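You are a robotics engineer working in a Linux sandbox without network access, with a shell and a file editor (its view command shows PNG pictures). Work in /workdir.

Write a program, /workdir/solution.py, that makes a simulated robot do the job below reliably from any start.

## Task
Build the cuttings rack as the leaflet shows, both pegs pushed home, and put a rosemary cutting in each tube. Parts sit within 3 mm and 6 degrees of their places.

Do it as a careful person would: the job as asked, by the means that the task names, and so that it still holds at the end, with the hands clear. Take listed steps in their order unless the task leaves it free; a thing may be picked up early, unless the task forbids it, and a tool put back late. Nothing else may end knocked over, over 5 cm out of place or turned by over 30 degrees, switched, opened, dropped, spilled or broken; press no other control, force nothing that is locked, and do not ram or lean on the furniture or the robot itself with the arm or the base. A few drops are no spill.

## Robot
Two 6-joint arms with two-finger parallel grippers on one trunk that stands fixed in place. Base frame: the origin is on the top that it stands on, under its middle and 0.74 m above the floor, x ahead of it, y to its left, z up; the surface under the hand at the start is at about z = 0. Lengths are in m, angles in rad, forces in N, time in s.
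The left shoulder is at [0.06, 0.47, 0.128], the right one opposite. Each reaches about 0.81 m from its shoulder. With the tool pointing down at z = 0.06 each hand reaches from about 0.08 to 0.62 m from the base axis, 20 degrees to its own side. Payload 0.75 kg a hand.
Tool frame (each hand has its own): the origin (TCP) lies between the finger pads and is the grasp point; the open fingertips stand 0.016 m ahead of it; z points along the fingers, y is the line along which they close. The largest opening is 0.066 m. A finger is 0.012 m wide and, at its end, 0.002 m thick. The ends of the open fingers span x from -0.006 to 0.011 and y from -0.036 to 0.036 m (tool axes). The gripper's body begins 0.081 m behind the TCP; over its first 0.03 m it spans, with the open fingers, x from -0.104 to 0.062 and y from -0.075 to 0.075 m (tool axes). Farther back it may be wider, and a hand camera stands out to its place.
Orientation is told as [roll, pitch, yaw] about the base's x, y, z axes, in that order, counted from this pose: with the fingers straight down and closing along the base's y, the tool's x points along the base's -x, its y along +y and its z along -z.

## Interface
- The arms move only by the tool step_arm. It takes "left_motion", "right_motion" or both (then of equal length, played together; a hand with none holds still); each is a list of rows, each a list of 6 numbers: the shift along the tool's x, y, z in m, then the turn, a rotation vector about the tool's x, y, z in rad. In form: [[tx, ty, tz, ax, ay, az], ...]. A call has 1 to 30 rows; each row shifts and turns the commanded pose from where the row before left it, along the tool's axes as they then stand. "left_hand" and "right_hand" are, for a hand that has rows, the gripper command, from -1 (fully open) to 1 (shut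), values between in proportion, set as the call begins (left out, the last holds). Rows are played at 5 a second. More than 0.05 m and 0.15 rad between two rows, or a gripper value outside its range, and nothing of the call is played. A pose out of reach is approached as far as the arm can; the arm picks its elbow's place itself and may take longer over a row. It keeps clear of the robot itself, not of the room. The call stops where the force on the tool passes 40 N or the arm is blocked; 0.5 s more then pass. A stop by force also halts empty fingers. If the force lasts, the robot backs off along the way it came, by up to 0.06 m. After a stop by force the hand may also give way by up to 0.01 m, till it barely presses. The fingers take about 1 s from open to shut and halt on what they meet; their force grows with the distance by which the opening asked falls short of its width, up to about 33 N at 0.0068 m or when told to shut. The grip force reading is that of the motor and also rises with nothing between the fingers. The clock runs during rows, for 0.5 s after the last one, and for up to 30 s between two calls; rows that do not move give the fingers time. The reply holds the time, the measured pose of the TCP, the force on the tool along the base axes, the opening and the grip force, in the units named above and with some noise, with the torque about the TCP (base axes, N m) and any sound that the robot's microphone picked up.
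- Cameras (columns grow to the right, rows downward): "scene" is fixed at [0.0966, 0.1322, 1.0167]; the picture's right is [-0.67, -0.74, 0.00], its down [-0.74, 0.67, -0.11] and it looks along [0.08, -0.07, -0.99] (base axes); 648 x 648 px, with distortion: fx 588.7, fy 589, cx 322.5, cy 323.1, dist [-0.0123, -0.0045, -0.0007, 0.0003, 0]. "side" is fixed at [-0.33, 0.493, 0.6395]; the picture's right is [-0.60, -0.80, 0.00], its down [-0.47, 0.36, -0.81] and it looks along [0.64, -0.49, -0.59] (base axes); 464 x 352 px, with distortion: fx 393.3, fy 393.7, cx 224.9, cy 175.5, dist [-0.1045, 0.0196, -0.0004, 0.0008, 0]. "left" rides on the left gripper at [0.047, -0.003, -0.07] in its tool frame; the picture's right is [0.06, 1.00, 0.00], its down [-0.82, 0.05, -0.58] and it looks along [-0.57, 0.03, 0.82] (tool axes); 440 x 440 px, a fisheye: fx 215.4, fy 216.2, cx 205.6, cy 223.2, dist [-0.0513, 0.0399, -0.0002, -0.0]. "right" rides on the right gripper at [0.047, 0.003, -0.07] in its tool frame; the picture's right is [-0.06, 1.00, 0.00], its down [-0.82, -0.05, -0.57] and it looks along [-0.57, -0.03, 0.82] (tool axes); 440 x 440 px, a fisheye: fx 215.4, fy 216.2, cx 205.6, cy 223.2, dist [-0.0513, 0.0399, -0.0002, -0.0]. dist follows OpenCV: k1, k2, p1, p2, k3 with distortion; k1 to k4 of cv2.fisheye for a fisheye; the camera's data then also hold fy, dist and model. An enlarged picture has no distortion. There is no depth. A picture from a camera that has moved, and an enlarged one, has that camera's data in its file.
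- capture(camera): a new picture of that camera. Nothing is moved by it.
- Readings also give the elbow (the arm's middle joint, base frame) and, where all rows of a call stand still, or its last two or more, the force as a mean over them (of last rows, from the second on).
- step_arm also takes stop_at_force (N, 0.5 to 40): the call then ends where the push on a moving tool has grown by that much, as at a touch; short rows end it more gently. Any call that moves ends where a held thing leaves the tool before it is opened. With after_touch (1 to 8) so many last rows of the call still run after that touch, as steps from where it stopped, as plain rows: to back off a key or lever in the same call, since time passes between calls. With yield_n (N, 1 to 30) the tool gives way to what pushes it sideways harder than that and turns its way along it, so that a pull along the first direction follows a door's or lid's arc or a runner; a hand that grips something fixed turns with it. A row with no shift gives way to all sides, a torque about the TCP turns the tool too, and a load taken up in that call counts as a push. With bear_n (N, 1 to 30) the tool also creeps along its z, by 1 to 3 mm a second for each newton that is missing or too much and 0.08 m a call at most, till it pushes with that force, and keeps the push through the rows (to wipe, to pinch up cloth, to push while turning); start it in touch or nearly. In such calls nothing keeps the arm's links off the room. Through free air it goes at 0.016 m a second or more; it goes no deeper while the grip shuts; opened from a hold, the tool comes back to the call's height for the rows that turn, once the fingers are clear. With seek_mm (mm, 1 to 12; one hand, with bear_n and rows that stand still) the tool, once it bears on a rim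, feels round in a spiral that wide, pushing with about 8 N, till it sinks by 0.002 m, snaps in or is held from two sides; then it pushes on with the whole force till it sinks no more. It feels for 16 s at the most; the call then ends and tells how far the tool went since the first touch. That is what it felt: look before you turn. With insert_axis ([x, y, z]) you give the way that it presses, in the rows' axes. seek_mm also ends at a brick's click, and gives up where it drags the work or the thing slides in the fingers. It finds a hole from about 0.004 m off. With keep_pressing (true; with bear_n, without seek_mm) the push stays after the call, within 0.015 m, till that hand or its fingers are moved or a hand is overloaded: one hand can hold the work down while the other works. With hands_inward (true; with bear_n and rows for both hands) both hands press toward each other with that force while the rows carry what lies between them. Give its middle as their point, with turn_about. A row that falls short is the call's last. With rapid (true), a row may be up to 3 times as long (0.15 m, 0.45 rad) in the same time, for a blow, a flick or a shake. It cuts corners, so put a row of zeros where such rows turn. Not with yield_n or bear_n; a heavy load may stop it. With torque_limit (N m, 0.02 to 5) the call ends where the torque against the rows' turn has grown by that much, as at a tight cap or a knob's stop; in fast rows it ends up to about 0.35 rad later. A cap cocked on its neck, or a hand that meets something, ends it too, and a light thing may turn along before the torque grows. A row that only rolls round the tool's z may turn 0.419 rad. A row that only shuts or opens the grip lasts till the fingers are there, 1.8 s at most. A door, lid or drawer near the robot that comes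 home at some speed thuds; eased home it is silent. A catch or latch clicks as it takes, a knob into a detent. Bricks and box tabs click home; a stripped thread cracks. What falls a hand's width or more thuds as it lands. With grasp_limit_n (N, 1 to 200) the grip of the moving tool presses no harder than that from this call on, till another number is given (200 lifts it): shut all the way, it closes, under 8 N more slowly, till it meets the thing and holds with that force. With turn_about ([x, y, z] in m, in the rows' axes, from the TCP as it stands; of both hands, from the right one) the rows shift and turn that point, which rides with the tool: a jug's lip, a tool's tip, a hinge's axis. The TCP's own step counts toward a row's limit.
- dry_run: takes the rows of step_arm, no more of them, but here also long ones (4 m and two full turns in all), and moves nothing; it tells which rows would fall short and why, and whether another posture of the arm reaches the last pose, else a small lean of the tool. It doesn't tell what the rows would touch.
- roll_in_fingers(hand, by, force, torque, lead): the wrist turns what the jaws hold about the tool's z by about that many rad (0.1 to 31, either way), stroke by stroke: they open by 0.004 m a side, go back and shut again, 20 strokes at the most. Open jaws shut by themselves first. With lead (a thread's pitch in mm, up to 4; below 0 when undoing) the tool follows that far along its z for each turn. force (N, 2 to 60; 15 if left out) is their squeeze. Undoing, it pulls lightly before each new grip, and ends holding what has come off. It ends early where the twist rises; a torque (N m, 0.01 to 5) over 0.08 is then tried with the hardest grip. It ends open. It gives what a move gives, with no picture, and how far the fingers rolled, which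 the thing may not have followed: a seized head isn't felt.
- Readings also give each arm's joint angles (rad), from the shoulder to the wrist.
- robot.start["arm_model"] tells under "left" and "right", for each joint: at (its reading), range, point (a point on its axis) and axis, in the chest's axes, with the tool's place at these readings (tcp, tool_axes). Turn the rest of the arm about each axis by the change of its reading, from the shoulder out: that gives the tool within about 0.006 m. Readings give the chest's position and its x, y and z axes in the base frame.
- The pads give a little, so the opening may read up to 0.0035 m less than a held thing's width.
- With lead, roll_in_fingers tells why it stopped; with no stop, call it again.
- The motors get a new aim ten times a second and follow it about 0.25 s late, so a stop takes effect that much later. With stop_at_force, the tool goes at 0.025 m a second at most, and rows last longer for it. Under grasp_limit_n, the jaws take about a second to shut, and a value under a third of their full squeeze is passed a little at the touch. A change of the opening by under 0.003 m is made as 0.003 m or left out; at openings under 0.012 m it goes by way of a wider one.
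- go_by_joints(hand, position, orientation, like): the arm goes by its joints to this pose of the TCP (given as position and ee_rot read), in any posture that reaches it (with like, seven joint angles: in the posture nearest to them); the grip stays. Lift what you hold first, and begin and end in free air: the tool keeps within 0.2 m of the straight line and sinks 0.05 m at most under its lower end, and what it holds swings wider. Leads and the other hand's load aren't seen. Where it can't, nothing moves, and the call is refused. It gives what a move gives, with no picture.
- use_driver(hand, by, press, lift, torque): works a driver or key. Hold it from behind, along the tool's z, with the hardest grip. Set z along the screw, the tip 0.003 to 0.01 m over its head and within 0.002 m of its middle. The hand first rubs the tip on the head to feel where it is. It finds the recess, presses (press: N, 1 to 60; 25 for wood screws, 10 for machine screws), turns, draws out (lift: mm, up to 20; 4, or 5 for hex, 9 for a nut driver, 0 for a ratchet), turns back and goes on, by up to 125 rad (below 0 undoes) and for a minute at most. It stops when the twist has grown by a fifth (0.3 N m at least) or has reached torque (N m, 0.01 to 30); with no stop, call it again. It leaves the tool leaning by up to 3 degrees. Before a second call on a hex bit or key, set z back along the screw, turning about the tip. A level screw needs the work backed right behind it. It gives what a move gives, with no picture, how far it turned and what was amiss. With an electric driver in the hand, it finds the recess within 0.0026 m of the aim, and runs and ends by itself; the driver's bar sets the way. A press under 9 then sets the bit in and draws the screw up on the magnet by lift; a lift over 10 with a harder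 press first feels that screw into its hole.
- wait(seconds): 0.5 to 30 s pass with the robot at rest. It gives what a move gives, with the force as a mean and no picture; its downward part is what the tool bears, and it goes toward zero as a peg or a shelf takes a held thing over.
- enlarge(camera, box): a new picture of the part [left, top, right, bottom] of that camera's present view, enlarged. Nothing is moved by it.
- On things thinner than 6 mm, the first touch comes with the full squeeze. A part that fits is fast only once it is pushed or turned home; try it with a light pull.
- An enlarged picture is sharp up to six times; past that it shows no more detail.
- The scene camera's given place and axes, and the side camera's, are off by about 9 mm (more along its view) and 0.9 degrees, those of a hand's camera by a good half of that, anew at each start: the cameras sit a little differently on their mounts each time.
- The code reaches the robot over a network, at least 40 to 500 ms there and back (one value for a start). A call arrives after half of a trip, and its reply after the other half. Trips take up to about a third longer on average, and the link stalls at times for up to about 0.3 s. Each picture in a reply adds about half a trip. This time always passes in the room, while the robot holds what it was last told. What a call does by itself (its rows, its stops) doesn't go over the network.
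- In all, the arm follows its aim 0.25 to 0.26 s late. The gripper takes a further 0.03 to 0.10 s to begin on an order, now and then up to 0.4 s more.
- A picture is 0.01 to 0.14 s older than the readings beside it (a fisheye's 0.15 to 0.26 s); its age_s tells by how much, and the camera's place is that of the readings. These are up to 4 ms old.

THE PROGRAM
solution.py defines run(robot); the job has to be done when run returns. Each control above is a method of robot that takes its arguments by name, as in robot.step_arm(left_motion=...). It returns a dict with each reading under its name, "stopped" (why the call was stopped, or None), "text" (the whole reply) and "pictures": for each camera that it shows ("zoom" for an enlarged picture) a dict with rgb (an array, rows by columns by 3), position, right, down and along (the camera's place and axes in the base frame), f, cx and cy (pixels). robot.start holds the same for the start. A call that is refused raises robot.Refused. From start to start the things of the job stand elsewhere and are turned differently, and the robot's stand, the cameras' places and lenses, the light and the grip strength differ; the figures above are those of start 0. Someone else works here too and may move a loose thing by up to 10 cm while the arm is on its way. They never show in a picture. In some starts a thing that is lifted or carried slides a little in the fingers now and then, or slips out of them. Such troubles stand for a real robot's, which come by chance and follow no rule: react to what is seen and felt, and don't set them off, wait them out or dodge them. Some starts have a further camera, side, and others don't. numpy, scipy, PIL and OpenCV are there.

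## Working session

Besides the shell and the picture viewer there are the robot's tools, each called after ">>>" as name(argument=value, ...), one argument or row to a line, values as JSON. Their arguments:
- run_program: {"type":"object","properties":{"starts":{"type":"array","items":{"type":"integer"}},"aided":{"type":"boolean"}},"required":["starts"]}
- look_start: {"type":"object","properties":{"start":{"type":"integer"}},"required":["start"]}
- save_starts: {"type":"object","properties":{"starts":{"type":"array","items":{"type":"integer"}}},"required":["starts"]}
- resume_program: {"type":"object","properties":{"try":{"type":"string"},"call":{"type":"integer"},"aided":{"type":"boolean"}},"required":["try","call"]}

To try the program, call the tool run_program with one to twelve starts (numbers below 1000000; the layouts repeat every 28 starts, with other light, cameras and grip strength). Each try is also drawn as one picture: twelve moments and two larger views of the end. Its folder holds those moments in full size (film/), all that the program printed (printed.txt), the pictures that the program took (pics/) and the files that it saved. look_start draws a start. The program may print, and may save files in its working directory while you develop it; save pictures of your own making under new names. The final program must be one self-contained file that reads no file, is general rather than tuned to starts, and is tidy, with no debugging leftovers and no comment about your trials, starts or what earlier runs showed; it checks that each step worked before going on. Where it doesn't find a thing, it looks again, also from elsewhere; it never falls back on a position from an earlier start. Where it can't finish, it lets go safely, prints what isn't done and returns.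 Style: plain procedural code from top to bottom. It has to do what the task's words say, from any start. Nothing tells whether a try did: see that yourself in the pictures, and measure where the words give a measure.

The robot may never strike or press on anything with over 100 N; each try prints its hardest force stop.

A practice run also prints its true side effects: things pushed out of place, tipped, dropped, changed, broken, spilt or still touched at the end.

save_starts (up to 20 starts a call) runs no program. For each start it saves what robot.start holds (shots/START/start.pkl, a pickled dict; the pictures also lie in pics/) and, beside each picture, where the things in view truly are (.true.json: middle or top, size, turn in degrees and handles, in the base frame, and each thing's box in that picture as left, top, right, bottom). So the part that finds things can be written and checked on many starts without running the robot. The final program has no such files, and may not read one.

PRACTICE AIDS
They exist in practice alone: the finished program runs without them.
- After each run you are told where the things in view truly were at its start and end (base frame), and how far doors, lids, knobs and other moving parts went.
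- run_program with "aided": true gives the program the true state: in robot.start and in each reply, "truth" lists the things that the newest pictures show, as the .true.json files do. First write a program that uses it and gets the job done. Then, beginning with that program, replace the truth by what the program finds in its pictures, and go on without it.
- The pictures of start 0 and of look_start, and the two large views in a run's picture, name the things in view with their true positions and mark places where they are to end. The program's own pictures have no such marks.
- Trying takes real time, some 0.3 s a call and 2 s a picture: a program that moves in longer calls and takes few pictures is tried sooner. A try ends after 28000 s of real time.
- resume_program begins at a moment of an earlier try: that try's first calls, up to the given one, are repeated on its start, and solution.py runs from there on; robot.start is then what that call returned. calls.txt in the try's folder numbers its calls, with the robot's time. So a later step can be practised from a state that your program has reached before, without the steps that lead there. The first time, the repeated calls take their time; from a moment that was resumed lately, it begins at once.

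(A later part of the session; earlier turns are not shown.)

```bash
cd /workdir; cat src/p5*.py src/p6*.py src/p7*.py
```

```text
# ---------------------------------------------------------------- taking pictures

def hand_picture(job, arm, around=None, radius=0.0):
    """A picture from the hand, whole or enlarged around a point, with the camera's calibrated pose."""
    if around is None:
        pic = make_picture(job.robot.capture(camera=arm.name)["pictures"][arm.name])
    else:
        lens = Record(**{**vars(job.lenses[arm.name]), "camera": tool_pose(arm) @ arm.mount})
        half = float(np.clip(radius * lens.focus[0] / norm(around - lens.camera[:3, 3]), 40, 140))
        middle = np.clip(project(lens, around), half, np.array(lens.rgb.shape[1::-1]) - half)
        box = [int(v) for v in (*(middle - half), *(middle + half))]
        pic = make_picture(job.robot.enlarge(camera=arm.name, box=box)["pictures"]["zoom"])
    pic.q, pic.opening = arm.q, arm.opening
    return seat(arm, pic)


def seat(arm, pic):
    """Gives a hand's picture the camera pose that the calibration tells, and the fingers in front of it."""
    pic.camera = tool_pose(arm, pic.q) @ arm.mount
    pic.blinds = [(FINGER_SHAPE, T) for T in finger_poses(inv(arm.mount), pic.opening - 0.001)]
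    return pic


def scene_picture(job):
    """The scene camera's view with both arms aside, joined from four enlarged pictures."""
    for arm in job.arms:
        park(job, arm)
    lens = job.lenses["scene"]
    height, width = lens.rgb.shape[:2]
    whole = Record(rgb=np.zeros((2 * height, 2 * width, 3), np.float32), focus=2 * lens.focus, centre=2 * lens.centre,
                   model=None, dist=None, camera=lens.camera, blinds=[], cache={})
    weights = np.zeros_like(whole.rgb[..., :1]) + 1e-6
    for left, top in ((0, 0), (0.47, 0), (0, 0.47), (0.47, 0.47)):
        box = [int(v) for v in (left * width, top * height, (left + 0.53) * width, (top + 0.53) * height)]
        tile = make_picture(job.robot.enlarge(camera="scene", box=box)["pictures"]["zoom"])
        scale = whole.focus / tile.focus
        warp = np.column_stack([np.diag(scale), whole.centre - scale * tile.centre])
        fade = np.outer(*(np.minimum(np.arange(n), np.arange(n)[::-1]) for n in tile.rgb.shape[:2])).astype(np.float32)
        fade = cv2.warpAffine(fade, warp, (2 * width, 2 * height))[..., None]
        whole.rgb += fade * cv2.warpAffine(tile.rgb, warp, (2 * width, 2 * height), flags=cv2.INTER_CUBIC,
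                                           borderMode=cv2.BORDER_REPLICATE)
        weights += fade
    whole.rgb = (whole.rgb / weights).round().astype(np.uint8)
    return whole


# ---------------------------------------------------------------- finding things

def middle_of(shape, T):
    return apply(T, (shape.low + shape.high) / 2)


def size_of(shape):
    return norm(shape.high - shape.low) / 2


def views_of(pics, things, others, margin=0.02):
    """A view for each picture and each thing (shape, pose), with whatever may hide that thing."""
    return [(cut_out(pic, middle_of(shape, T), size_of(shape) + margin), shape,
             [*others, *(other for other in things if other[1] is not T)]) for pic in pics for shape, T in things]


def fit_things(pics, things, others, spread, frame=None):
    """Fits things as one rigid body. spread is the doubt in shift and turn, along the axes of the frame."""
    frame = pose(p=middle_of(*things[0])) if frame is None else frame
    views = views_of(pics, things, others, 0.015 + 3 * max(spread[:3]))

    def change(x):
        return frame @ small(x * spread) @ inv(frame)

    def place(x):
        moved = change(x)
        return [(pic.camera, moved @ T) for pic in pics for _, T in things]

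    fit = polish(views, place, search(views, place, np.zeros(6)))
    fit.change = change(fit.x)
    return fit


def doubt(across, height, tilt, turn):
    return np.array([across, across, height, tilt, tilt, turn])


def sweep(pic, shape, rest, spots, reach, count):
    """The best matches of a shape that lies in the pose rest, turned any way, within reach of the spots."""
    size, matches = size_of(shape), []
    turns = np.arange(0, 2 * np.pi, 0.075 if size > 0.1 else 0.17)
    for spot in spots:
        near = cut_out(pic, spot, reach + size, 0.003 if size > 0.1 else 0.0012)
        half = int(reach * near.focus[0] / norm(spot - near.camera[:3, 3])) + 1
        maps = np.pad(edge_maps(near, 2), ((0, 0), (half, half), (half, half)))
        windows = np.lib.stride_tricks.sliding_window_view(maps, (2 * half + 1,) * 2, (1, 2))
        for turn in turns:
            T = pose(rz(turn), spot) @ rest
            points, pixels, normals = visible_edges(near, near.camera, shape, T, [])
            if len(points) > 0.15 * len(shape.points):
                every = slice(None, None, len(points) // 90 + 1)
                score = windows[direction_index(normals[every]), *(pixels[every, ::-1].T + 0.5).astype(int)].mean(0)
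                row, column = np.unravel_index(score.argmax(), score.shape)
                middle = apply(T, points).mean(0)
                moved = on_plane(near, project(near, middle) + [column - half, row - half], middle[2])
                matches.append((score.max(), shifted(T, moved - middle)))
    best = []
    for score, T in sorted(matches, key=lambda match: -match[0]):
        ends = apply(T, [shape.low, shape.high])
        if len(best) < count and all(norm(apply(other, [shape.low, shape.high]) - ends).max() > 0.3 * size for _, other in best):
            best.append((score, T))
    return best


def grid(low, high, step, z=0.0):
    """Spots that cover a rectangle."""
    xs, ys = (np.linspace(a, b, 2 * int(np.ceil((b - a) / step)) + 1)[1::2] for a, b in zip(low, high))
    return [np.array([x, y, z]) for x in xs for y in ys]


def lying(kind, turn, height):
    """A part's pose when it lies with its middle over the origin."""
    return shifted(pose(turn), UP * height - turn @ middle_of(SHAPES[kind], np.eye(4)))


RESTS = {kind: np.eye(4) for kind in ("base", "rail", "tube holder", "cutting holder")}
RESTS.update({kind: lying(kind, ry(np.pi / 2), height)
              for kind, height in (("upright", 0.008), ("peg", 0.01), ("tube", 0.0125), ("cutting", 0.0145))})
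STOCKED = {("tube holder", "upright"): [(30, 60, 24)], ("cutting holder", "upright"): [(-30, 60, 34)],
           ("tube holder", "tube"): [(-30, y, 4) for y in STOCK],
           ("cutting holder", "cutting"): [(30, y, 50) for y in STOCK]}
WANTED = {"base": 1, "cutting holder": 1, "tube holder": 1, "rail": 1, "upright": 2, "peg": 2, "tube": 4, "cutting": 4}
ENOUGH = {"base": 0.6, "cutting holder": 0.6, "tube holder": 0.6, "rail": 0.6, "upright": 0.4, "peg": 0.5, "tube": 0.25,
          "cutting": 0.35}
TABLE = (0.0, -0.55), (0.6, 0.6)


def chroma(pic):
    """How much redder and how much bluer than green each pixel is, counted from the colour of the table."""
    if "chroma" not in pic.cache:
        value = np.log(cv2.GaussianBlur(pic.rgb.astype(np.float32), (0, 0), 0.8) + 4)
        tint = value[..., ::2] - value[..., 1:2]
        pixels = project(pic, np.array(grid((0.05, -0.3), (0.45, 0.45), 0.01)))
        pixels = pixels[in_picture(pic, pixels)]
        table = sample(tint, pixels[None])[0] if len(pixels) > 20 else tint.reshape(-1, 2)
        warm = table[:, 0] - table[:, 1]
        pic.cache["chroma"] = tint - np.median(table[warm >= np.median(warm)], 0)
    return pic.cache["chroma"]


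def greenery(pic):
    red, blue = np.moveaxis(chroma(pic), 2, 0)
    return np.clip((-red - 0.5 * np.maximum(blue, 0) - 0.15) / 0.15, 0, 1)


def leafy(pic, T, others):
    """How well the colours bear out a cutting at T: green where its leaves are and none on its cork."""
    share = []
    for heights, radius in ((np.linspace(0.02, 0.048, 8), 0.004), (np.linspace(-0.004, 0.01, 4), 0.006)):
        points = apply(T, [(x * radius, y * radius, z) for z in heights for x, y in ((1, 0), (0, 1), (-1, 0), (0, -1))])
        seen = in_sight(pic, points, others)
        share.append(sample(greenery(pic), project(pic, points[seen])[None]).mean() if seen.sum() > 5 else 0.3)
    return float(np.clip(share[0] / 0.35, 0, 1) * np.clip(1.3 - 2 * share[1], 0, 1))


def green_spots(pic):
    """Places on the table with about as much green as a cutting has."""
    green = cv2.morphologyEx((greenery(pic) > 0.5).astype(np.uint8), cv2.MORPH_CLOSE, np.ones((5, 5), np.uint8))
    _, _, stats, middles = cv2.connectedComponentsWithStats(green)
    spots = [(on_plane(pic, middle, 0.015), area) for middle, area in zip(middles[1:], stats[1:, 4])]
    return [spot * [1, 1, 0] for spot, area in spots if (spot[:2] > TABLE[0]).all() and (spot[:2] < TABLE[1]).all()
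            and 4e-5 < area * (norm(spot - pic.camera[:3, 3]) / pic.focus[0]) ** 2 < 2.5e-3]


def collides(job, shape, T):
    """Whether a part at T would take up room that a known part takes."""
    middle = (shape.low + shape.high) / 2
    points = apply(T, middle + 0.7 * (shape.points[::5] - middle))
    for other, at in solids(job):
        local = apply(inv(at), points)
        inside = outside(other.solids, local) < 0
        if other.holes and other is not shape:
            inside &= outside(other.holes, local) > 0
        if inside.mean() > 0.25:
            return True
    return False


def appraise(job, pics, kind, T, spread, but=()):
    """Fits a part near T. Gives how well the pictures bear it out, and its pose."""
    others = solids(job, but)
    fit = fit_things(pics, [(SHAPES[kind], T)], others, spread)
    T, score = fit.change @ T, fit.support * min(1, fit.count / 40)
    return score * (max(leafy(pic, T, others) for pic in pics) if kind == "cutting" else 1), T


def guesses(job, pic, kind):
    """Batches of poses in which a part may be, from the likeliest to a search of the whole table."""
    shape, holders = SHAPES[kind], [part for part in standing(job) if part.kind.endswith("holder")]
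    yield [part.pose for part in job.parts if part.kind == kind and part.state == "lost"]
    yield [holder.pose @ pose(p=np.array(at) * MM) for holder in holders for at in STOCKED.get((holder.kind, kind), [])]
    if kind == "cutting":
        yield [T for spot in green_spots(pic) for _, T in sweep(pic, shape, RESTS[kind], [spot], 0.04, 4)]
    if kind == "peg":
        tops = [apply(holder.pose, spot) for holder in holders
                for spot in grid((-0.07, -0.13), (0.07, 0.13), 0.14, holder.shape.high[2])]
        yield [T for _, T in sweep(pic, shape, RESTS[kind], tops, 0.07, 6)]
    spots = [spot for spot in grid(*TABLE, 0.17) if in_picture(pic, project(pic, spot))]
    yield [T for _, T in sweep(pic, shape, RESTS[kind], spots, 0.085, 8)]


def count_of(job, kind):
    return sum(part.kind == kind and part.state != "lost" for part in job.parts)


def find(job, pic, kind):
    """Adds the parts of a kind that are missing and that the picture shows."""
    shape = SHAPES[kind]
    for batch in guesses(job, pic, kind) if count_of(job, kind) < WANTED[kind] else ():
        spread = doubt(0.003, job.height_doubt, 0.003, 0.04 if size_of(shape) > 0.1 else 0.08)
        fits = [appraise(job, [pic], kind, T, spread) for T in batch if not collides(job, shape, T)]
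        for score, T in sorted(fits, key=lambda fit: -fit[0]):
            DEBUG(kind, score, T)
            if score > ENOUGH[kind] and not collides(job, shape, T):
                job.parts.append(Record(kind=kind, shape=shape, pose=T, state="loose", misses=0))
                if count_of(job, kind) == WANTED[kind]:
                    return


def level_scene_camera(job, pic):
    """Corrects the scene camera's height and tilt, from the big flat parts all lying on one table."""
    plates, given = standing(job), pic.camera
    tops = [apply(part.pose, UP * part.shape.high[2]) for part in plates]
    views = [(cut_out(pic, top, 0.18), part.shape, [(MAST, np.eye(4))]) for part, top in zip(plates, tops)]
    table = np.median([part.pose[2, 3] for part in plates])

    def place(x):
        turn, eye, placed = rot([0.016 * x[0], 0.016 * x[1], 0]), given[:3, 3] + UP * (0.006 * x[2] - table), []
        for part, top, own in zip(plates, tops, x[3:].reshape(-1, 3)):
            ray, height = turn @ (top - given[:3, 3]), part.shape.high[2]
            spot = eye + ray * (height - eye[2]) / ray[2] + [*0.002 * own[:2], -height]
            placed.append((pose(turn @ given[:3, :3], eye), pose(rz(heading(part.pose) + 0.01 * own[2]), spot)))
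        return placed

    fit = polish(views, place, np.zeros(3 + 3 * len(plates)), (3, 2, 2, 1.5, 1, 1))
    for part, (camera, T) in zip(plates, place(fit.x)):
        part.pose, pic.camera = T, camera
    job.lenses["scene"].camera, job.height_doubt = pic.camera, 0.001


# ---------------------------------------------------------------- calibrating

def camera_slope(arm, q):
    """How the tool's pose, in its own frame, changes with each of the arm's errors."""
    back = inv(tool_pose(arm, q))
    changes = [back @ tool_pose(arm, q, arm.errors + change) for change in 1e-4 * np.eye(18)]
    return np.array([[*T[:3, 3], *rotvec(T[:3, :3])] for T in changes]).T / 1e-4


POSE_NOISE = np.diag([0.0004] * 3 + [0.0012] * 3) ** 2


def calibration_postures(job, arm, count, rng):
    """Postures that look at the base from above and that together tell the most about the arm's errors."""
    options = []
    for _ in range(3000):
        turn = rz(arm.side * rng.uniform(-0.3, 1.9)) @ ry(-rng.uniform(-0.1, 1.1)) @ DOWN @ rz(rng.uniform(-np.pi, np.pi))
        target = job.base.pose[:3, 3] + [rng.uniform(0, 0.08), -arm.side * rng.uniform(0, 0.2), 0]
        T = pose(turn, target - turn @ [-0.1, 0, 1] * rng.uniform(0.2, 0.34))
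        q = joints_for(arm, T)
        if q is not None and strain(q) < 0.8 and T[2, 3] > 0.2 and len(options) < 80:
            _, known, clutter = gaps(job, arm_balls(arm, q, WIDEST))
            if known.min() > 0.029 and T[0, 3] < 0.4:
                options.append((q, camera_slope(arm, q)))
    spread, chosen = np.diag(ARM_ERRORS ** 2), []
    for _ in range(min(count, len(options))):
        gains = [np.linalg.slogdet(J @ spread @ J.T + POSE_NOISE)[1] for _, J in options]
        q, J = options.pop(int(np.argmax(gains)))
        spread = spread - spread @ J.T @ np.linalg.solve(J @ spread @ J.T + POSE_NOISE, J @ spread)
        chosen.append(q)
    ordered = [arm.q]
    while chosen:
        ordered.append(chosen.pop(int(np.argmin([path_length(arm, ordered[-1], q) for q in chosen]))))
    return ordered[1:]


def fit_mount(arm, pics):
    """Finds where the camera sits on the hand, from how it sees the fingertips."""
    shape, spread = fingertip_shape(pics[0].opening), doubt(0.0045, 0.0045, 0.007, 0.007)
    views = [(Record(**{**vars(pic), "blinds": []}), shape, []) for pic in pics]

    def place(x):
        return [(arm.mount @ small(x * spread), np.eye(4))] * len(views)

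    fit = polish(views, place, search(views, place, np.zeros(6)))
    arm.mount = place(fit.x)[0][0]
    return fit.support


def learn_from(job, arm, pic):
    """One Kalman step on the arm's errors, from where a picture shows the big parts. Tells whether it fitted."""
    J, tool = camera_slope(arm, pic.q), tool_pose(arm, pic.q)
    root = np.linalg.cholesky(J @ arm.spread @ J.T + POSE_NOISE)
    things = [(part.shape, part.pose) for part in standing(job) if size_of(part.shape) > 0.1]
    others = solids(job)
    views = [(seat(arm, pic), shape, [other for other in others if other[1] is not T]) for shape, T in things]

    def place(x):
        camera = tool @ small(root @ x) @ arm.mount
        return [(camera, T) for _, T in things]

    fit = polish(views, place, search(views, place, search(views, place, np.zeros(6)), 600))
    DEBUG('learn', fit.support, fit.count, fit.x)
    if fit.support < 0.5 or fit.count < 80 or norm(fit.x) > 7:
        return False
    gain = arm.spread @ J.T @ np.linalg.inv(root).T
    arm.errors = arm.errors + gain @ fit.x
    arm.spread = arm.spread - gain @ (np.eye(6) - fit.covariance) @ gain.T
    return True


def calibrate(job, arm):
    """Looks at the table from several postures and fits the arm's errors. Gives the pictures."""
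    pics, rng = [], np.random.default_rng(0)
    for _ in range(3):
        for q in calibration_postures(job, arm, 8, rng):
            travel(job, arm, q)
            pics.append(hand_picture(job, arm))
        fit_mount(arm, pics)
        for _ in range(2):
            arm.spread = np.diag(ARM_ERRORS ** 2)
            good = [pic for pic in pics if learn_from(job, arm, pic)]
        if len(good) >= 6:
            return [seat(arm, pic) for pic in good]
    raise Setback(f"the {arm.name} hand's pictures do not match the table")


def free_depth(job, pic):
    """For each pixel, how far the view is known to be free: to the bare table, to a known part or not at all."""
    light, (red, blue) = pic.rgb.max(2), np.moveaxis(chroma(pic), 2, 0)
    wood = (red > -0.1) & (blue < 0.14) & (light > 0.25 * np.percentile(light, 75))
    patch = np.ones((pic.rgb.shape[0] // 130 * 2 + 1,) * 2, np.uint8)
    depth = cv2.morphologyEx(9 * wood.astype(np.float32), cv2.MORPH_OPEN, patch)
    parts = [apply(inv(pic.camera) @ T, shape.corners) for shape, T in solids(job)]
    covers = sorted([(norm(X).max() + GRID_STEP, X) for X in parts if X[:, 2].min() > 0.02], key=lambda cover: -cover[0])
    for far, X in covers + [(0.0, apply(T, shape.corners)) for shape, T in pic.blinds]:
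        cv2.fillConvexPoly(depth, cv2.convexHull(to_pixel(pic, X).round().astype(np.int32)), far)
    return cv2.erode(cv2.morphologyEx(depth, cv2.MORPH_CLOSE, patch), np.ones((3, 3), np.uint8))


def map_clutter(job, pics):
    """Distances to whatever else stands on the table: all room that the pictures do not show to be free."""
    points = GRID_LOW + GRID_STEP * np.moveaxis(np.indices(GRID_SIZE), 0, -1).reshape(-1, 3)
    votes = np.zeros(len(points))
    for pic in pics:
        pixels = project(pic, points)
        seen = in_picture(pic, pixels)
        free = free_depth(job, pic)[tuple(pixels[seen].round().astype(int).T[::-1])]
        votes[seen] += (norm(points[seen] - pic.camera[:3, 3]) < free) * (1 if pic.blinds else 2)
    filled = np.logical_and.accumulate(votes.reshape(GRID_SIZE) < 2, 2)
    job.clutter = GRID_STEP * np.where(filled, 0.5 - distance_transform_edt(filled), distance_transform_edt(~filled) - 0.5)


def face_the_lettering(job, pics):
    """Turns the base's frame so that its lettered side, from which the leaflet shows the pegs going in, is at -y."""
    contrast = {-1: [], 1: []}
    for pic in pics:
        eye = apply(inv(job.base.pose), pic.camera[:3, 3])
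        side = int(np.sign(eye[1]))
        face = np.array([(x, 0.045 * side, z) for x in np.arange(-0.07, 0.07, 0.001) for z in np.arange(0.007, 0.018, 0.002)])
        points = apply(job.base.pose, face)
        seen = in_sight(pic, points, solids(job, [job.base]))
        if seen.mean() > 0.6 and side * unit(eye - face.mean(0))[1] > 0.3:
            light = sample(pic.rgb.mean(2, dtype=np.float32), project(pic, points[seen])[None]) + 10
            contrast[side].append(np.percentile(light, 92) / np.percentile(light, 25))
    DEBUG('letters', contrast)
    near, far = (np.median(contrast[side] + [1.35]) for side in (-1, 1))
    if far > near:
        job.base.pose = job.base.pose @ pose(rz(np.pi))
```

```bash
cd /workdir; cat src/p8*.py src/p9*.py src/pz*.py dev/rec.py; ls dev; cat dev/x*.py; cat mkres.py
```

```text
# ---------------------------------------------------------------- planning

def grip(width, closing, height, reach, lean, cost):
    """A way to hold a part. The fingers close at that height on its axis and their tips reach so far past it.

    All in mm and degrees. With closing and lean at 0 they close along the part's y and point along its -z.
    """
    turn, pad = rz(np.radians(closing)) @ DOWN @ ry(np.radians(lean)), np.array([3.5, 0, 16 - reach]) * MM
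    return Record(width=width * MM, pad=pad, in_tool=inv(pose(turn, UP * height * MM - turn @ pad)), cost=cost)


LEANS = range(-90, 91, 15)
GRIPS = {
    "upright": [grip(16, 90, 96, 13, lean, (lean / 50) ** 2) for lean in LEANS]
    + [grip(46, 0, 60, 3, lean, 3) for lean in LEANS if abs(lean) > 30],
    "rail": [grip(50, 0, 8 + abs(lean) / 12, 4.5, lean, (lean / 35) ** 2) for lean in LEANS if abs(lean) < 60],
    "peg": [grip(20, 0, 15, 5.5, lean, ((abs(lean) - 90) / 40) ** 2 + 0.2 * (lean > 0))
            for lean in range(-135, 136, 15) if abs(lean) > 30],
    "tube": [grip(25, 0, 110, 10 - abs(lean) / 20, lean, (lean / 70) ** 2) for lean in LEANS],
    "cutting": [grip(29, 0, 7, 6.5, lean, ((abs(lean) - 45) / 60) ** 2) for lean in LEANS],
}
TURNS = {"upright": 2, "rail": 2, "peg": 4, "tube": 24, "cutting": 24}
LOOK_BACK, HOVER = 0.06, 0.025


def place(kind, at, depth, mouth, into, turn=np.eye(3)):
    """A place in the base's frame. The part goes in by depth; its close fit begins at mouth, both in mm."""
    return Record(kind=kind, pose=pose(turn, np.array(at) * MM), depth=depth * MM, mouth=mouth * MM, into=into, part=None)


def rack_places():
    return ([place("upright", (x, 0, 8), 16, 16, "base") for x in SLOTS] + [place("rail", (0, 0, 84), 37, 37, "upright")]
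            + [place("peg", (x, -25, 8 + PEG_HOLE), 42, 42, "upright", rx(np.pi / 2)) for x in SLOTS]
            + [place("tube", (x, 0, 8), 92, 92, "rail") for x in SOCKETS]
            + [place("cutting", (x, 0, 133), 44, 10, "tube") for x in SOCKETS])


def backed(T, by):
    return shifted(T, -T[:3, 2] * by)


def way_out(part):
    """The shift that frees a loose part: straight up, and farther if it stands in a hole."""
    return UP * (0.03 + (0.046 if part.pose[2, 2] > 0.9 and part.kind != "rail" else 0.01))


def stations(arm, poses):
    """Joint angles for tool poses along one move and how awkward they are, or None if the arm cannot do it well."""
    postures = []
    for T in poses:
        q = joints_for(arm, T)
        if q is None or q[2] < 0.5 or q[4] < 0.25 or (q - JOINT_LOW).min() < 0.06 or (JOINT_HIGH - q).min() < 0.04:
            return None
        postures.append(q)
    return (max(map(strain, postures)), postures) if np.ptp(postures, axis=0).max() < 1 else None


def crowding(job, arm, postures, opening, but):
    """The cost of how near the arm comes to other things; infinite if it would touch one."""
    balls = np.vstack([arm_balls(arm, q, opening) for q in postures])
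    (table, known, clutter), body = gaps(job, balls, but), balls[:, 3] > 0
    near = np.minimum(table[body].min(), known[body].min()), known[~body].min()
    if near[0] < 0.004 or near[1] < 0.001 or table.min() < 0.0012:
        return np.inf
    return 2 * (1 - min(near[0] / 0.02, 1)) ** 2 + 2 * (1 - min(near[1] / 0.007, 1)) ** 2 + (1 - min(clutter.min() / 0.015, 1)) ** 2


def cheapest(job, arm, options, width, limit):
    """The best of some moves (tool poses, the part's pose, extra cost, parts to leave out), with its finger opening."""
    reachable = [(found[0] + extra, found[1], T, but) for poses, T, extra, but in options if (found := stations(arm, poses))]
    best = Record(cost=limit, pose=None)
    for cost, postures, T, but in sorted(reachable, key=lambda option: option[0]):
        for room, tight in ((0.016, 0), (0.01, 0.3), (0.006, 1)):
            if cost + tight < best.cost:
                total = cost + tight + crowding(job, arm, postures, min(width + room, WIDEST), but)
                if total < best.cost:
                    best = Record(cost=total, pose=T, opening=min(width + room, WIDEST), parts=but)
    return best


def turned(kind, T):
    """All the poses in which a part looks the same."""
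    return [T @ pose(rz(2 * np.pi * k / TURNS[kind])) for k in range(TURNS[kind])]


def picks(parts, hold):
    for part in parts:
        for T in turned(part.kind, part.pose):
            tool = T @ inv(hold.in_tool)
            if tool[2, 2] < -0.1 and abs(tool[2, 1]) < 0.72:
                poses = [tool, backed(tool, 0.025), backed(tool, LOOK_BACK), shifted(tool, way_out(part))]
                yield poses, T, 3 * tool[2, 1] ** 2 + part.misses, [part]


def puts(kind, goals, in_tool):
    for goal, way_in, extra in goals:
        for T in turned(kind, goal):
            tool = T @ inv(in_tool)
            if tool[2, 2] < 0.2:
                yield [tool, shifted(tool, way_in / 2), shifted(tool, way_in), backed(tool, LOOK_BACK)], T, extra, []


def plan(job, parts, goals, limit=30.0):
    """The best arm and grip to take one of the parts to one of the goals (pose, shift to start from, extra cost)."""
    best, kind = Record(cost=limit, arm=None), parts[0].kind
    for hold in sorted(GRIPS[kind], key=lambda hold: hold.cost):
        for arm in job.arms:
            if hold.cost < best.cost:
                put = cheapest(job, arm, puts(kind, goals, hold.in_tool), hold.width, best.cost - hold.cost)
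                if put.pose is not None:
                    pick = cheapest(job, arm, picks(parts, hold), hold.width, best.cost - hold.cost - put.cost)
                    if pick.pose is not None:
                        best = Record(cost=hold.cost + put.cost + pick.cost, arm=arm, hold=hold, pick=pick, put=put)
    return best


def goal_of(job, spot):
    T = job.base.pose @ spot.pose
    return T, T[:3, 2] * (spot.depth + HOVER), 0.0


# ---------------------------------------------------------------- handling

SQUEEZE = {"upright": 30, "rail": 30, "peg": 30, "tube": 14, "cutting": 10}
TIPS = {"upright": [(0, 0, 0)], "rail": [(x * MM, 0, 0) for x in SLOTS], "peg": [(0, 0, -0.052)], "tube": [(0, 0, 0)],
        "cutting": [(0, 0, -0.01)]}


def look_at(job, arm, part, across):
    """Measures a loose part from the hand."""
    spread = doubt(across, 0.001, 0.006 if part.kind == "rail" else 0.025, min(0.15, across / size_of(part.shape)))
    score, T = appraise(job, [hand_picture(job, arm)], part.kind, part.pose, spread, [part])
    DEBUG('look', part.kind, score, (T - part.pose)[:3, 3] * 1000, np.degrees(rotvec(T[:3, :3] @ part.pose[:3, :3].T)))
    if score < 0.8 * ENOUGH[part.kind]:
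        part.state = "lost"
        raise Setback(f"the {part.kind} is not where it was")
    part.pose = T


def measure_grip(job, arm, pic):
    """Measures how the held part sits in the fingers."""
    part, tool = arm.held, tool_pose(arm, pic.q)
    spread = np.array([0.003, 0.0007, 0.003, 0.015, 0.03 if part.kind == "rail" else 0.08, 0.015])
    fit = fit_things([pic], [(part.shape, tool @ arm.in_tool)], solids(job), spread, tool @ pose(p=arm.hold.pad))
    DEBUG('grip', part.kind, fit.support, fit.count, fit.x * spread * [1000, 1000, 1000, 57, 57, 57])
    if fit.support < 0.8 * ENOUGH[part.kind] or arm.opening < arm.hold.width - 0.006:
        raise Setback(f"the {part.kind} is not in the fingers as it was")
    arm.in_tool = inv(tool) @ fit.change @ tool @ arm.in_tool


def pick_up(job, choice):
    """Looks at the chosen part from near by, grips it, lifts it and checks that it came along."""
    arm, hold, part = choice.arm, choice.hold, choice.pick.parts[0]
    part.pose = choice.pick.pose
    set_fingers(job, arm, WIDEST)
    travel(job, arm, joints_for(arm, backed(part.pose @ inv(hold.in_tool), LOOK_BACK)))
    look_at(job, arm, part, 0.004)
    set_fingers(job, arm, choice.pick.opening)
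    slide(job, arm, backed(part.pose @ inv(hold.in_tool), 0.03))
    look_at(job, arm, part, 0.0015)
    for back in (0.018, 0.008, 0.0):
        slide(job, arm, backed(part.pose @ inv(hold.in_tool), back))
    found = inv(tool_pose(arm)) @ part.pose
    miss = apply(found @ inv(hold.in_tool), hold.pad) - hold.pad
    DEBUG('arrive', miss * 1000)
    if norm(miss) > 0.005:
        raise Setback(f"the fingers did not get round the {part.kind}")
    set_fingers(job, arm, 0.0, grasp_limit_n=SQUEEZE[part.kind])
    DEBUG('closed', arm.opening * 1000)
    if not hold.width - 0.006 < arm.opening < hold.width + 0.004:
        raise Setback(f"the fingers did not close on the {part.kind}")
    arm.held, arm.hold, arm.in_tool, part.state = part, hold, shifted(hold.in_tool, miss * [1, 0, 1]), "held"
    slide(job, arm, shifted(tool_pose(arm), way_out(part)))
    measure_grip(job, arm, hand_picture(job, arm))


def rack_of(job):
    return [part for part in job.parts if part.state == "set"]


def in_hand(arm):
    return [(arm.held.shape, tool_pose(arm) @ arm.in_tool)] if arm.held else []


def measure_rack(job, arm, pic):
    """Measures where the rack stands now."""
    rack = rack_of(job)
    firm = [part for part in rack if part.kind in ("base", "upright", "rail")]
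    fit = fit_things([pic], [(part.shape, part.pose) for part in firm], solids(job, firm) + in_hand(arm),
                     doubt(0.003, 0.001, 0.002, 0.02))
    DEBUG('rack', fit.support, fit.count, fit.x * [3, 3, 1, 0.11, 0.11, 1.1])
    if fit.support < 0.5:
        raise Setback("the rack is not where it was")
    for part in rack:
        part.pose = fit.change @ part.pose


def take_aim(job, arm, spot, local):
    """Measures the held part, the rack and the parts that are to take it. Gives the pose where it is to end."""
    pic = hand_picture(job, arm)
    measure_grip(job, arm, pic)
    measure_rack(job, arm, pic)
    goal = job.base.pose @ local
    takers = [other for other in job.places if other.kind == spot.into
              and ("rail" in (spot.kind, spot.into) or other.pose[0, 3] == spot.pose[0, 3])]
    if not takers:
        return goal
    things = [(other.part.shape, job.base.pose @ other.pose) for other in takers]
    fit = fit_things([pic], things, solids(job, [other.part for other in takers]) + in_hand(arm),
                     doubt(0.001, 0.0005, 0.003, 0.004), pose(p=apply(goal, TIPS[spot.kind]).mean(0)))
    DEBUG('taker', fit.support, fit.count, fit.x * [1, 1, 0.5, 0.17, 0.17, 0.23])
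    return fit.change @ goal if fit.support > 0.8 * ENOUGH[spot.into] else goal


def progress(arm, goal):
    """How far the held part still has to go in, and by how much its tips miss sideways."""
    tips = np.array(TIPS[arm.held.kind])
    off = apply(inv(goal) @ tool_pose(arm) @ arm.in_tool, tips) - tips
    return off[:, 2].mean(), norm(off[:, :2]).max()


def bring(job, arm, goal, height, touching=False):
    slide(job, arm, goal @ pose(p=UP * height) @ inv(arm.in_tool), 0.3 if touching else 0.4, touching)
    DEBUG('bring', height * 1000, np.array(progress(arm, goal)) * 1000, job.robot.last[arm.name + '_force'] @ goal[:3, :3])
    return progress(arm, goal)


def feed(job, arm, goal, until, step, lag):
    """Feeds the held part in to a height. The aim runs ahead of it by lag at most, which bounds the push."""
    asked = height = progress(arm, goal)[0]
    while height > until + 0.0006:
        if height - asked > lag:
            return False
        asked -= np.clip(min(asked - until + 0.001, step - (height - asked)), 0.0025, None)
        height = bring(job, arm, goal, asked, True)[0]
    return True


def set_in(job, arm, spot):
    """Takes the held part to its place, lines it up and feeds it in."""
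    kind = spot.kind
    put = cheapest(job, arm, puts(kind, [goal_of(job, spot)], arm.in_tool), arm.hold.width, 60.0)
    if put.pose is None:
        raise Setback(f"the {kind} cannot be set in from this grip")
    local = inv(job.base.pose) @ put.pose
    travel(job, arm, joints_for(arm, put.pose @ pose(p=UP * (spot.depth + HOVER)) @ inv(arm.in_tool)))
    goal = take_aim(job, arm, spot, local)
    for _ in range(5):
        bring(job, arm, goal, spot.mouth + 0.012)
        goal = take_aim(job, arm, spot, local)
        for _ in range(4):
            bring(job, arm, goal, spot.mouth + 0.007)
            if bring(job, arm, goal, spot.mouth + 0.003)[1] < 0.0013:
                break
            bring(job, arm, goal, spot.mouth + 0.012)
        if feed(job, arm, goal, spot.mouth - 0.005, 0.006, 0.005) and feed(job, arm, goal, 0.0, 0.015, 0.007):
            return put.opening
        hand_picture(job, arm)
    raise Setback(f"the {kind} does not go in")


def let_go(job, arm, opening):
    """Opens the fingers without a jerk and draws the hand back."""
    part = arm.held
    part.pose, part.state, arm.held = tool_pose(arm) @ arm.in_tool, "loose", None
    drive(job, arm, [arm.q])
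    set_fingers(job, arm, opening)
    slide(job, arm, backed(tool_pose(arm), LOOK_BACK))
    return part


def check_seat(job, arm, part, spot):
    """Looks whether a part that was let go sits in its place."""
    set_fingers(job, arm, WIDEST)
    pic = hand_picture(job, arm)
    measure_rack(job, arm, pic)
    goal = job.base.pose @ spot.pose
    score, part.pose = appraise(job, [pic], part.kind, goal, doubt(0.002, 0.002, 0.015, 0.015), [part])
    off = inv(goal) @ part.pose
    DEBUG('seat', score, off[:3, 3] * 1000, np.degrees(rotvec(off[:3, :3])))
    part.state, spot.part = "set", part


# ---------------------------------------------------------------- the job

def get_ready(job):
    """Finds the parts, calibrates both arms and maps what else stands on the table."""
    pic = scene_picture(job)
    for kind in WANTED:
        find(job, pic, kind)
        if kind == "rail":
            level_scene_camera(job, pic)
    job.base = next(part for part in job.parts if part.kind == "base")
    job.base.state = "set"
    pics = [pic] + [seen for arm in job.arms for seen in calibrate(job, arm)]
    map_clutter(job, pics)
    face_the_lettering(job, pics)


def fill(job, spot):
    parts = [part for part in job.parts if part.kind == spot.kind and part.state == "loose"]
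    choice = plan(job, parts, [goal_of(job, spot)])
    if choice.arm is None:
        raise Setback("no plan")
    DEBUG('plan', spot.kind, choice.arm.name, choice.cost, np.degrees(angle(choice.hold.in_tool[:3, 2], -UP)))
    pick_up(job, choice)
    opening = set_in(job, choice.arm, spot)
    check_seat(job, choice.arm, let_go(job, choice.arm, opening), spot)


def build(robot):
    start = robot.start
    job = Record(robot=robot, arms=[make_arm(start, "left", -1), make_arm(start, "right", 1)], parts=[], base=None,
                 places=rack_places(), height_doubt=0.01,
                 lenses={name: make_picture(data) for name, data in start["pictures"].items()},
                 clutter=np.zeros(GRID_SIZE) + GRID_LOW[2] + GRID_STEP * np.arange(GRID_SIZE[2]) - 0.15)
    robot.job = job
    get_ready(job)
    for kind in TURNS:
        spots = [spot for spot in job.places if spot.kind == kind]
        for spot in sorted(spots, key=lambda spot: goal_of(job, spot)[0][1, 3] * (1 if kind == "tube" else -1)):
            fill(job, spot)
    for arm in job.arms:
        park(job, arm)


# ---- development recorder (not part of the final program)
import pickle, time, traceback, copy
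np.set_printoptions(precision=2, suppress=True, linewidth=200)
class Recorder:
    def __init__(s, robot): s.r=robot; s.start=robot.start; s.Refused=robot.Refused; s.log=[]; s.time=0; s.job=None; s.n=0; s.last=robot.start
    def __getattr__(s, name):
        def call(**kw):
            r=getattr(s.r,name)(**kw); s.log.append((name,kw,dict(r))); s.n+=1
            if 'left_position' in r: s.time=r['time']; s.last=r
            return r
        return call
    def dump(s): pickle.dump((dict(s.start),s.log),open('log.pkl','wb'))
REC=[]; LINES=[]
def fmt(v):
    if isinstance(v,(float,np.floating)): return '%.2f'%v
    if isinstance(v,np.ndarray) and v.shape==(4,4): return str(v[:3,3]*1000)
    return str(v)
def DEBUG(*a):
    r=REC[0]; LINES.append('%d t%.0f '%(r.n,r.time)+' '.join(map(fmt,a)))
    if a[0] in('look','grip','rack','seat','plan','setback'):
        j=r.job; r.log.append(('mark',a,copy.deepcopy(dict(parts=[(p.kind,p.state,p.pose) for p in j.parts],arms=[{k:(v.kind if k=='held' and v else v) for k,v in vars(m).items()} for m in j.arms]))))
def run(robot):
    robot=Recorder(robot); REC.append(robot); t0=time.time()
    try: build(robot)
    except Exception: LINES.append(traceback.format_exc()); print(traceback.format_exc()[-300:])
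    try: robot.capture(camera='scene')
    except Exception: pass
    robot.dump(); open('debug.txt','w').write('\n'.join(LINES)+'\n'); print('t',robot.time,round(time.time()-t0))
    j=robot.job; j.robot=None; pickle.dump(j,open('job.pkl','wb'))
cam.py
dbg.py
e2.py
e3.py
e4.py
e5.py
e6.py
e7.py
fit.py
kin.py
rec.py
shape.py
x.py
x1.py
LOG=[]; CMD={}
def strip(r): return {k:v for k,v in r.items() if k not in('text','truth','pictures','arm_model')}
def goj(robot,h,T,like=None):
    kw={} if like is None else dict(like=np.insert(like,2,0).tolist())
    r=robot.go_by_joints(hand=h,position=T[:3,3].tolist(),orientation=euler(T),**kw); CMD[h]=T
    LOG.append(dict(kind='goj',h=h,cmd=T,r=strip(r))); return r
def play(robot,h,Ts,**kw):
    for i in range(0,len(Ts),30):
        rows=[]
        for T in Ts[i:i+30]: rows.append(row(CMD[h],T)); CMD[h]=T
        r=robot.step_arm(**{h+'_motion':rows},**kw)
        LOG.append(dict(kind='step',h=h,cmd=CMD[h],r=strip(r),n=len(rows)))
        if r['stopped']: print('STOP',r['stopped'])
    return r
def mv(robot,h,T,**kw): return play(robot,h,line(CMD[h],T),**kw)
def snap(robot,cam,box=None,tag=''):
    r=robot.capture(camera=cam) if box is None else robot.enlarge(camera=cam,box=[int(b) for b in box])
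    p=list(r['pictures'].values())[0]
    LOG.append(dict(kind='pic',cam=cam,pic=p,tag=tag,truth=r.get('truth'))); return p
def dump(): pickle.dump(LOG,open('log.pkl','wb'))
def experiment(job):
    arm=job.arms[0]; spot=min((s for s in job.places if s.kind=='peg'),key=lambda s:norm((goal_of(job,s)[0]-tool_pose(arm))[:3,3]))
    now=tool_pose(arm)@arm.in_tool
    local=inv(job.base.pose)@max(turned('peg',goal_of(job,spot)[0]),key=lambda T:np.trace(T[:3,:3].T@now[:3,:3]))
    take_aim(job,arm,spot,local); goal=take_aim(job,arm,spot,local)
    for h in (54,49,45): bring(job,arm,goal,h*MM)
    pivot=job.base.pose@pose(p=(0,0.023,0.024))
    for k,h in enumerate((41,37,33,29,25,20,15,10,5,2,0,-2,-4,-6,-8)):
        s=np.clip((38-h)/11,0,1); g=pivot@pose(rx(-s*np.radians(3.4)))@inv(pivot)@goal
        bring(job,arm,g,h*MM,True); DEBUG('   ',(inv(g)@tool_pose(arm)@arm.in_tool)[:3,3]*1000,job.robot.last['text'][-200:] if 'sound' in job.robot.last['text'] or 'click' in job.robot.last['text'] else '')
        if k%2==0: hand_picture(job,arm)
    part=let_go(job,arm,0.036)
    check_seat(job,arm,part,spot)
# mkres.py run n experiment.py : solution.py that restores the job as it was at mark n and runs experiment(job)
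from lib import *
import base64,zlib
d,n,f=sys.argv[1],int(sys.argv[2]),sys.argv[3]
m=[m for m in states(d) if m.n==n][-1]; J=pickle.load(open(f'runs/{d}/job.pkl','rb'))
for l in J.lenses.values(): l.rgb=np.zeros_like(l.rgb); l.cache={}
blob=base64.b64encode(zlib.compress(pickle.dumps((m.state,J.clutter.astype(np.float16),J.lenses)))).decode()
src=''.join(open(p).read() for p in sorted(glob.glob('src/p*.py')))+open('dev/rec.py').read()
src+=f'''
import base64,zlib
def build(robot):
    state,clutter,lenses=pickle.loads(zlib.decompress(base64.b64decode("{blob}")))
    job=Record(robot=robot,arms=[Record(**a) for a in state['arms']],places=rack_places(),height_doubt=0.001,lenses=lenses,clutter=clutter.astype(float),
        parts=[Record(kind=k,shape=SHAPES[k],state=s,pose=T,misses=0) for k,s,T in state['parts']])
    job.base=[p for p in job.parts if p.kind=='base'][0]; robot.job=job; robot.n={n}
    for a in job.arms:
        if a.held: a.held=[p for p in job.parts if p.state=='held' and p.kind==a.held][0]
    for s in job.places:
        for p in job.parts:
            if p.state=='set' and p.kind==s.kind and norm((job.base.pose@s.pose-p.pose)[:3,3])<0.02: s.part=p
    experiment(job)
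'''+open(f).read()
open('solution.py','w').write(src); compile(src,'s','exec')
```

```bash
cd /workdir; cat lib.py show.py cmp.py tr.py c8.py; sed -n 1,40p c7.py; ls runs
```

```text
import sys,glob,pickle,time; sys.path.insert(0,'/workdir')
for f in sorted(glob.glob('/workdir/src/p*.py')): exec(compile(open(f).read(),f,'exec'))
from mos import mos
np.set_printoptions(precision=3,suppress=True,linewidth=200)
def load(d):
    return pickle.load(open(f'/workdir/runs/{d}/log.pkl','rb'))
class Replay:
    def __init__(s,L): s.it=iter([e for e in L if e[0] in('enlarge','capture')])
    def enlarge(s,**k): return next(s.it)[2]
    capture=enlarge
def job_for(S,L):
    job=Record(robot=Replay(L),arms=[make_arm(S,'left',-1),make_arm(S,'right',1)],parts=[],height_doubt=0.01,clutter=np.ones(GRID_SIZE),lenses={k:make_picture(v) for k,v in S['pictures'].items()})
    for a in job.arms: a.parked=True
    return job
def draw(pic,things,others=(),scale=1,im=None):
    if im is None: im=cv2.resize(np.ascontiguousarray(pic.rgb),None,fx=scale,fy=scale,interpolation=cv2.INTER_CUBIC)
    for shape,T in things:
        P,U,N=visible_edges(pic,pic.camera,shape,T,[*others,*[t for t in things if t[1] is not T]])
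        if not len(P): continue
        off,st=edge_offsets(Record(pic=pic,pixels=U,normals=N),1.0)
        for u,o,s in zip(U,off,st):
            cv2.circle(im,tuple(int(round(((c+0.5)*scale-0.5)*16)) for c in u),10,(0,255,0) if abs(o)<1 and s>0.12 else (255,0,255),-1,cv2.LINE_AA,4)
    return im
def yaw(T): return np.degrees(np.arctan2(T[1,0],T[0,0]))

NAMES={'base':'slate base','rail':'oak rail','upright':'oak upright','peg':'walnut peg','tube':'clear tube','cutting':'corked cutting'}
def miss(truth,kind,T):
    c=[np.array(t['centre']) for t in truth if t['name']==NAMES.get(kind)]
    if not c: return np.zeros(3)
    d=middle_of(SHAPES[kind],T)-np.array(c); return d[norm(d).argmin()]*1000
def DEBUG(*a): pass
def hand_pics(job,L,zoom=False):
    out={'left':[],'right':[]}
    for n,k,r in L:
        if r and 'left_position' in r: note(job,r)
        elif r and k.get('camera') in out and (n=='capture' or zoom):
            arm=job.arms[k['camera']=='right']; pic=make_picture(list(r['pictures'].values())[0]); pic.q,pic.opening=arm.q,arm.opening
            out[arm.name].append(seat(arm,pic))
    return out
def first_survey(job,pic):
    for i,kind in enumerate(WANTED):
        find(job,pic,kind)
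        if i==3: level_scene_camera(job,pic)
def states(d):
    """(call number, tag, state, last hand picture) for each mark"""
    S,L=load(d); n=0; last=None; out=[]; truth=None
    for name,k,r in L:
        if name=='mark':
            pic=None
            if last:
                a=Record(**r['arms'][last[0]=='right']); pic=make_picture(last[1]); pic.q,pic.opening=last[2] if last[2] is not None else a.q,a.opening; seat(a,pic)
            out.append(Record(n=n,tag=k,state=r,pic=pic,arm=last and a,truth=truth))
        else:
            n+=1
            if r.get('truth'): truth=r['truth']
            if k.get('camera') in('left','right'): last=(k['camera'],list(r['pictures'].values())[0],None)
    return out
def things_of(m):
    T=[(SHAPES[k],P) for k,s,P in m.state['parts'] if s in('loose','set')]
    if m.arm.held: T.append((SHAPES[m.arm.held],tool_pose(m.arm)@m.arm.in_tool))
    return T
from lib import *
# show.py run cols size overlay n1 n2 ...
d=sys.argv[1]; cols,size,ov=map(int,sys.argv[2:5]); M=states(d); S,L=load(d); calls=[e for e in L if e[0]!='mark']; ims=[]
for n in map(int,sys.argv[5:]):
    ms=[m for m in M if m.n==n]
    if ms and ov: im=draw(ms[-1].pic,things_of(ms[-1]),scale=size/440)
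    else: im=cv2.resize(list(calls[n-1][2]['pictures'].values())[0]['rgb'],(size,size),interpolation=cv2.INTER_CUBIC)
    cv2.putText(im,str(n),(5,25),0,0.8,(255,255,0),2); ims.append(im)
mos(ims,'v/a.png',cols)
from lib import *
d=sys.argv[1]; M=states(d)
for m in M:
    if m.tag[0] in('rack','seat') and m.truth and (len(sys.argv)<3 or int(sys.argv[2])<=m.n<=int(sys.argv[3])):
        B=[P for k,s,P in m.state['parts'] if k=='base'][0]; off=miss(m.truth,'base',B); out=f'{m.n} {m.tag[0]} base {off.round(1)} tilt {np.degrees(B[:2,2]).round(2)}'
        if m.arm.held:
            T=tool_pose(m.arm)@m.arm.in_tool; out+=f' {m.arm.held} rel {(miss(m.truth,m.arm.held,T)-off*[1,1,0]).round(1)} z {middle_of(SHAPES[m.arm.held],T)[2]*1000:.1f} axis {np.degrees(T[:3,2]).round(1)}'
        print(out)
from lib import *
S,L=load(sys.argv[1]); ims=[]; n=int(sys.argv[2])
for name,k,r in L:
    if name=='mark': continue
    n+=1
    if name=='capture':
        print(n,[(t['name'][-4:],t['centre'],t['yaw'],t['tilt']) for t in r['truth'] if t['name'] in('slate base','oak rail') or (t['name']=='walnut peg' and t['centre'][2]>0.08)])
        if k['camera']!='scene': ims.append(r['pictures'][k['camera']]['rgb'][:300,60:360])
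mos(ims,'v/a.png',6,300)
from lib import *
from c7 import truth_of
def true_job(n):
    S=pickle.load(open(f'shots/{n}/start.pkl','rb')); job=job_for(S,[]); tr=truth_of(n); filled=np.zeros(GRID_SIZE,bool)
    pts=GRID_LOW + GRID_STEP * np.moveaxis(np.indices(GRID_SIZE), 0, -1)
    def add(kind,R,c): 
        sh=SHAPES[kind]; job.parts.append(Record(kind=kind,shape=sh,pose=pose(R,np.array(c)-R@((sh.low+sh.high)/2)),state='loose',misses=0))
    ups=[t for t in tr if t['name']=='oak upright']; H={}
    for t in ups:
        left=t['centre'][2]<0.085; H[left]=np.array(t['centre'])*[1,1,0]+([-0.06,0.03,0] if left else [-0.06,-0.03,0])
    for left in (True,False):
        if left not in H: H[left]=H[not left]+[0,0.49 if left else -0.49,0]
        R=rz(-np.pi/2); k='tube holder' if left else 'cutting holder'; add(k,R,H[left]+[0,0,0.02 if left else 0.025]); h=job.parts[-1]
        for kind in ('upright','tube'):
            for at in STOCKED.get((k,kind),[]): job.parts.append(Record(kind=kind,shape=SHAPES[kind],pose=h.pose@pose(p=np.array(at)*MM),state='loose',misses=0))
    for t in tr:
        a=np.radians(t['yaw'])
        if t['name']=='slate base': add('base',rz(a),t['centre']); job.base=job.parts[-1]; job.base.state='set'
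        if t['name']=='oak rail': add('rail',rz(a),t['centre'])
        if t['name']=='walnut peg': add('peg',rz(a-np.pi/2)@ry(np.pi/2),t['centre'])
        if t['name']=='corked cutting': add('cutting',rz(a-np.pi/2)@ry(np.pi/2) if t['tilt']>45 else np.eye(3),[*t['centre'][:2],0.0145 if t['tilt']>45 else t['centre'][2]])
        if t['name']=='water tank': filled|=(norm(pts[...,:2]-t['centre'][:2])<0.04)&(pts[...,2]<0.12)
    yc=(H[True][1]+H[False][1])/2; x0=H[True][0]+0.175
    filled|=(pts[...,0]>x0)&(np.abs(pts[...,1]-yc)<0.19)
    job.clutter = GRID_STEP * np.where(filled, 0.5 - distance_transform_edt(filled), distance_transform_edt(~filled) - 0.5)
    return job
if __name__=='__main__':
  for n in map(int,sys.argv[1:]):
    job=true_job(n); t=time.time(); out=[]; spots=rack_places()
    while spots:
        kind=spots[0].kind; same=[s for s in spots if s.kind==kind]
        spot=min(same,key=lambda s:(job.base.pose@s.pose)[1,3]*(1 if kind=='tube' else -1)); spots=[s for s in spots if s is not spot]
        parts=[p for p in job.parts if p.kind==kind and p.state=='loose']
        if not parts: out.append('-'); continue
        b=plan(job,parts,[goal_of(job,spot)])
        if b.arm is None: out.append(kind[0].upper()+'!!'+str([middle_of(p.shape,p.pose)[:2].round(2).tolist() for p in parts])); p=parts[0]
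        else:
            lean=round(np.degrees(angle(b.hold.in_tool[:3,2],-UP))); out.append(f'{kind[0]}{b.arm.name[0].upper()}{lean}:{b.cost:.1f}'); p=b.pick.parts[0]
        p.pose=job.base.pose@spot.pose; p.state='set'
    print(n,' '.join(out),'%.0fs'%(time.time()-t),flush=True)
from lib import *
import json
def truth_of(n):
    out=[]
    for f in sorted(glob.glob(f'shots/{n}/pics/*.true.json')):
        for t in json.load(open(f))['things']:
            if not any(o['name']==t['name'] and norm(np.subtract(o['centre'],t['centre']))<0.004 for o in out): out.append(t)
    return out
if __name__=='__main__':
  for n in (0,1,12): print([(t['name'][-7:],t['centre'],t['yaw'],t['tilt']) for t in truth_of(n) if 'cutting' in t['name'][-7:] or 'peg' in t['name']])
003_start4
004_start4
005_start4
006_start13
006_start4
006_start6
007_start13
008_start13
008_start14
008_start16
008_start20
008_start21
008_start25
009_start0
009_start1
010_start0
010_start1
011_start2
011_start3
012_start2
013_start2
013_start3
014_start2
015_start2
```

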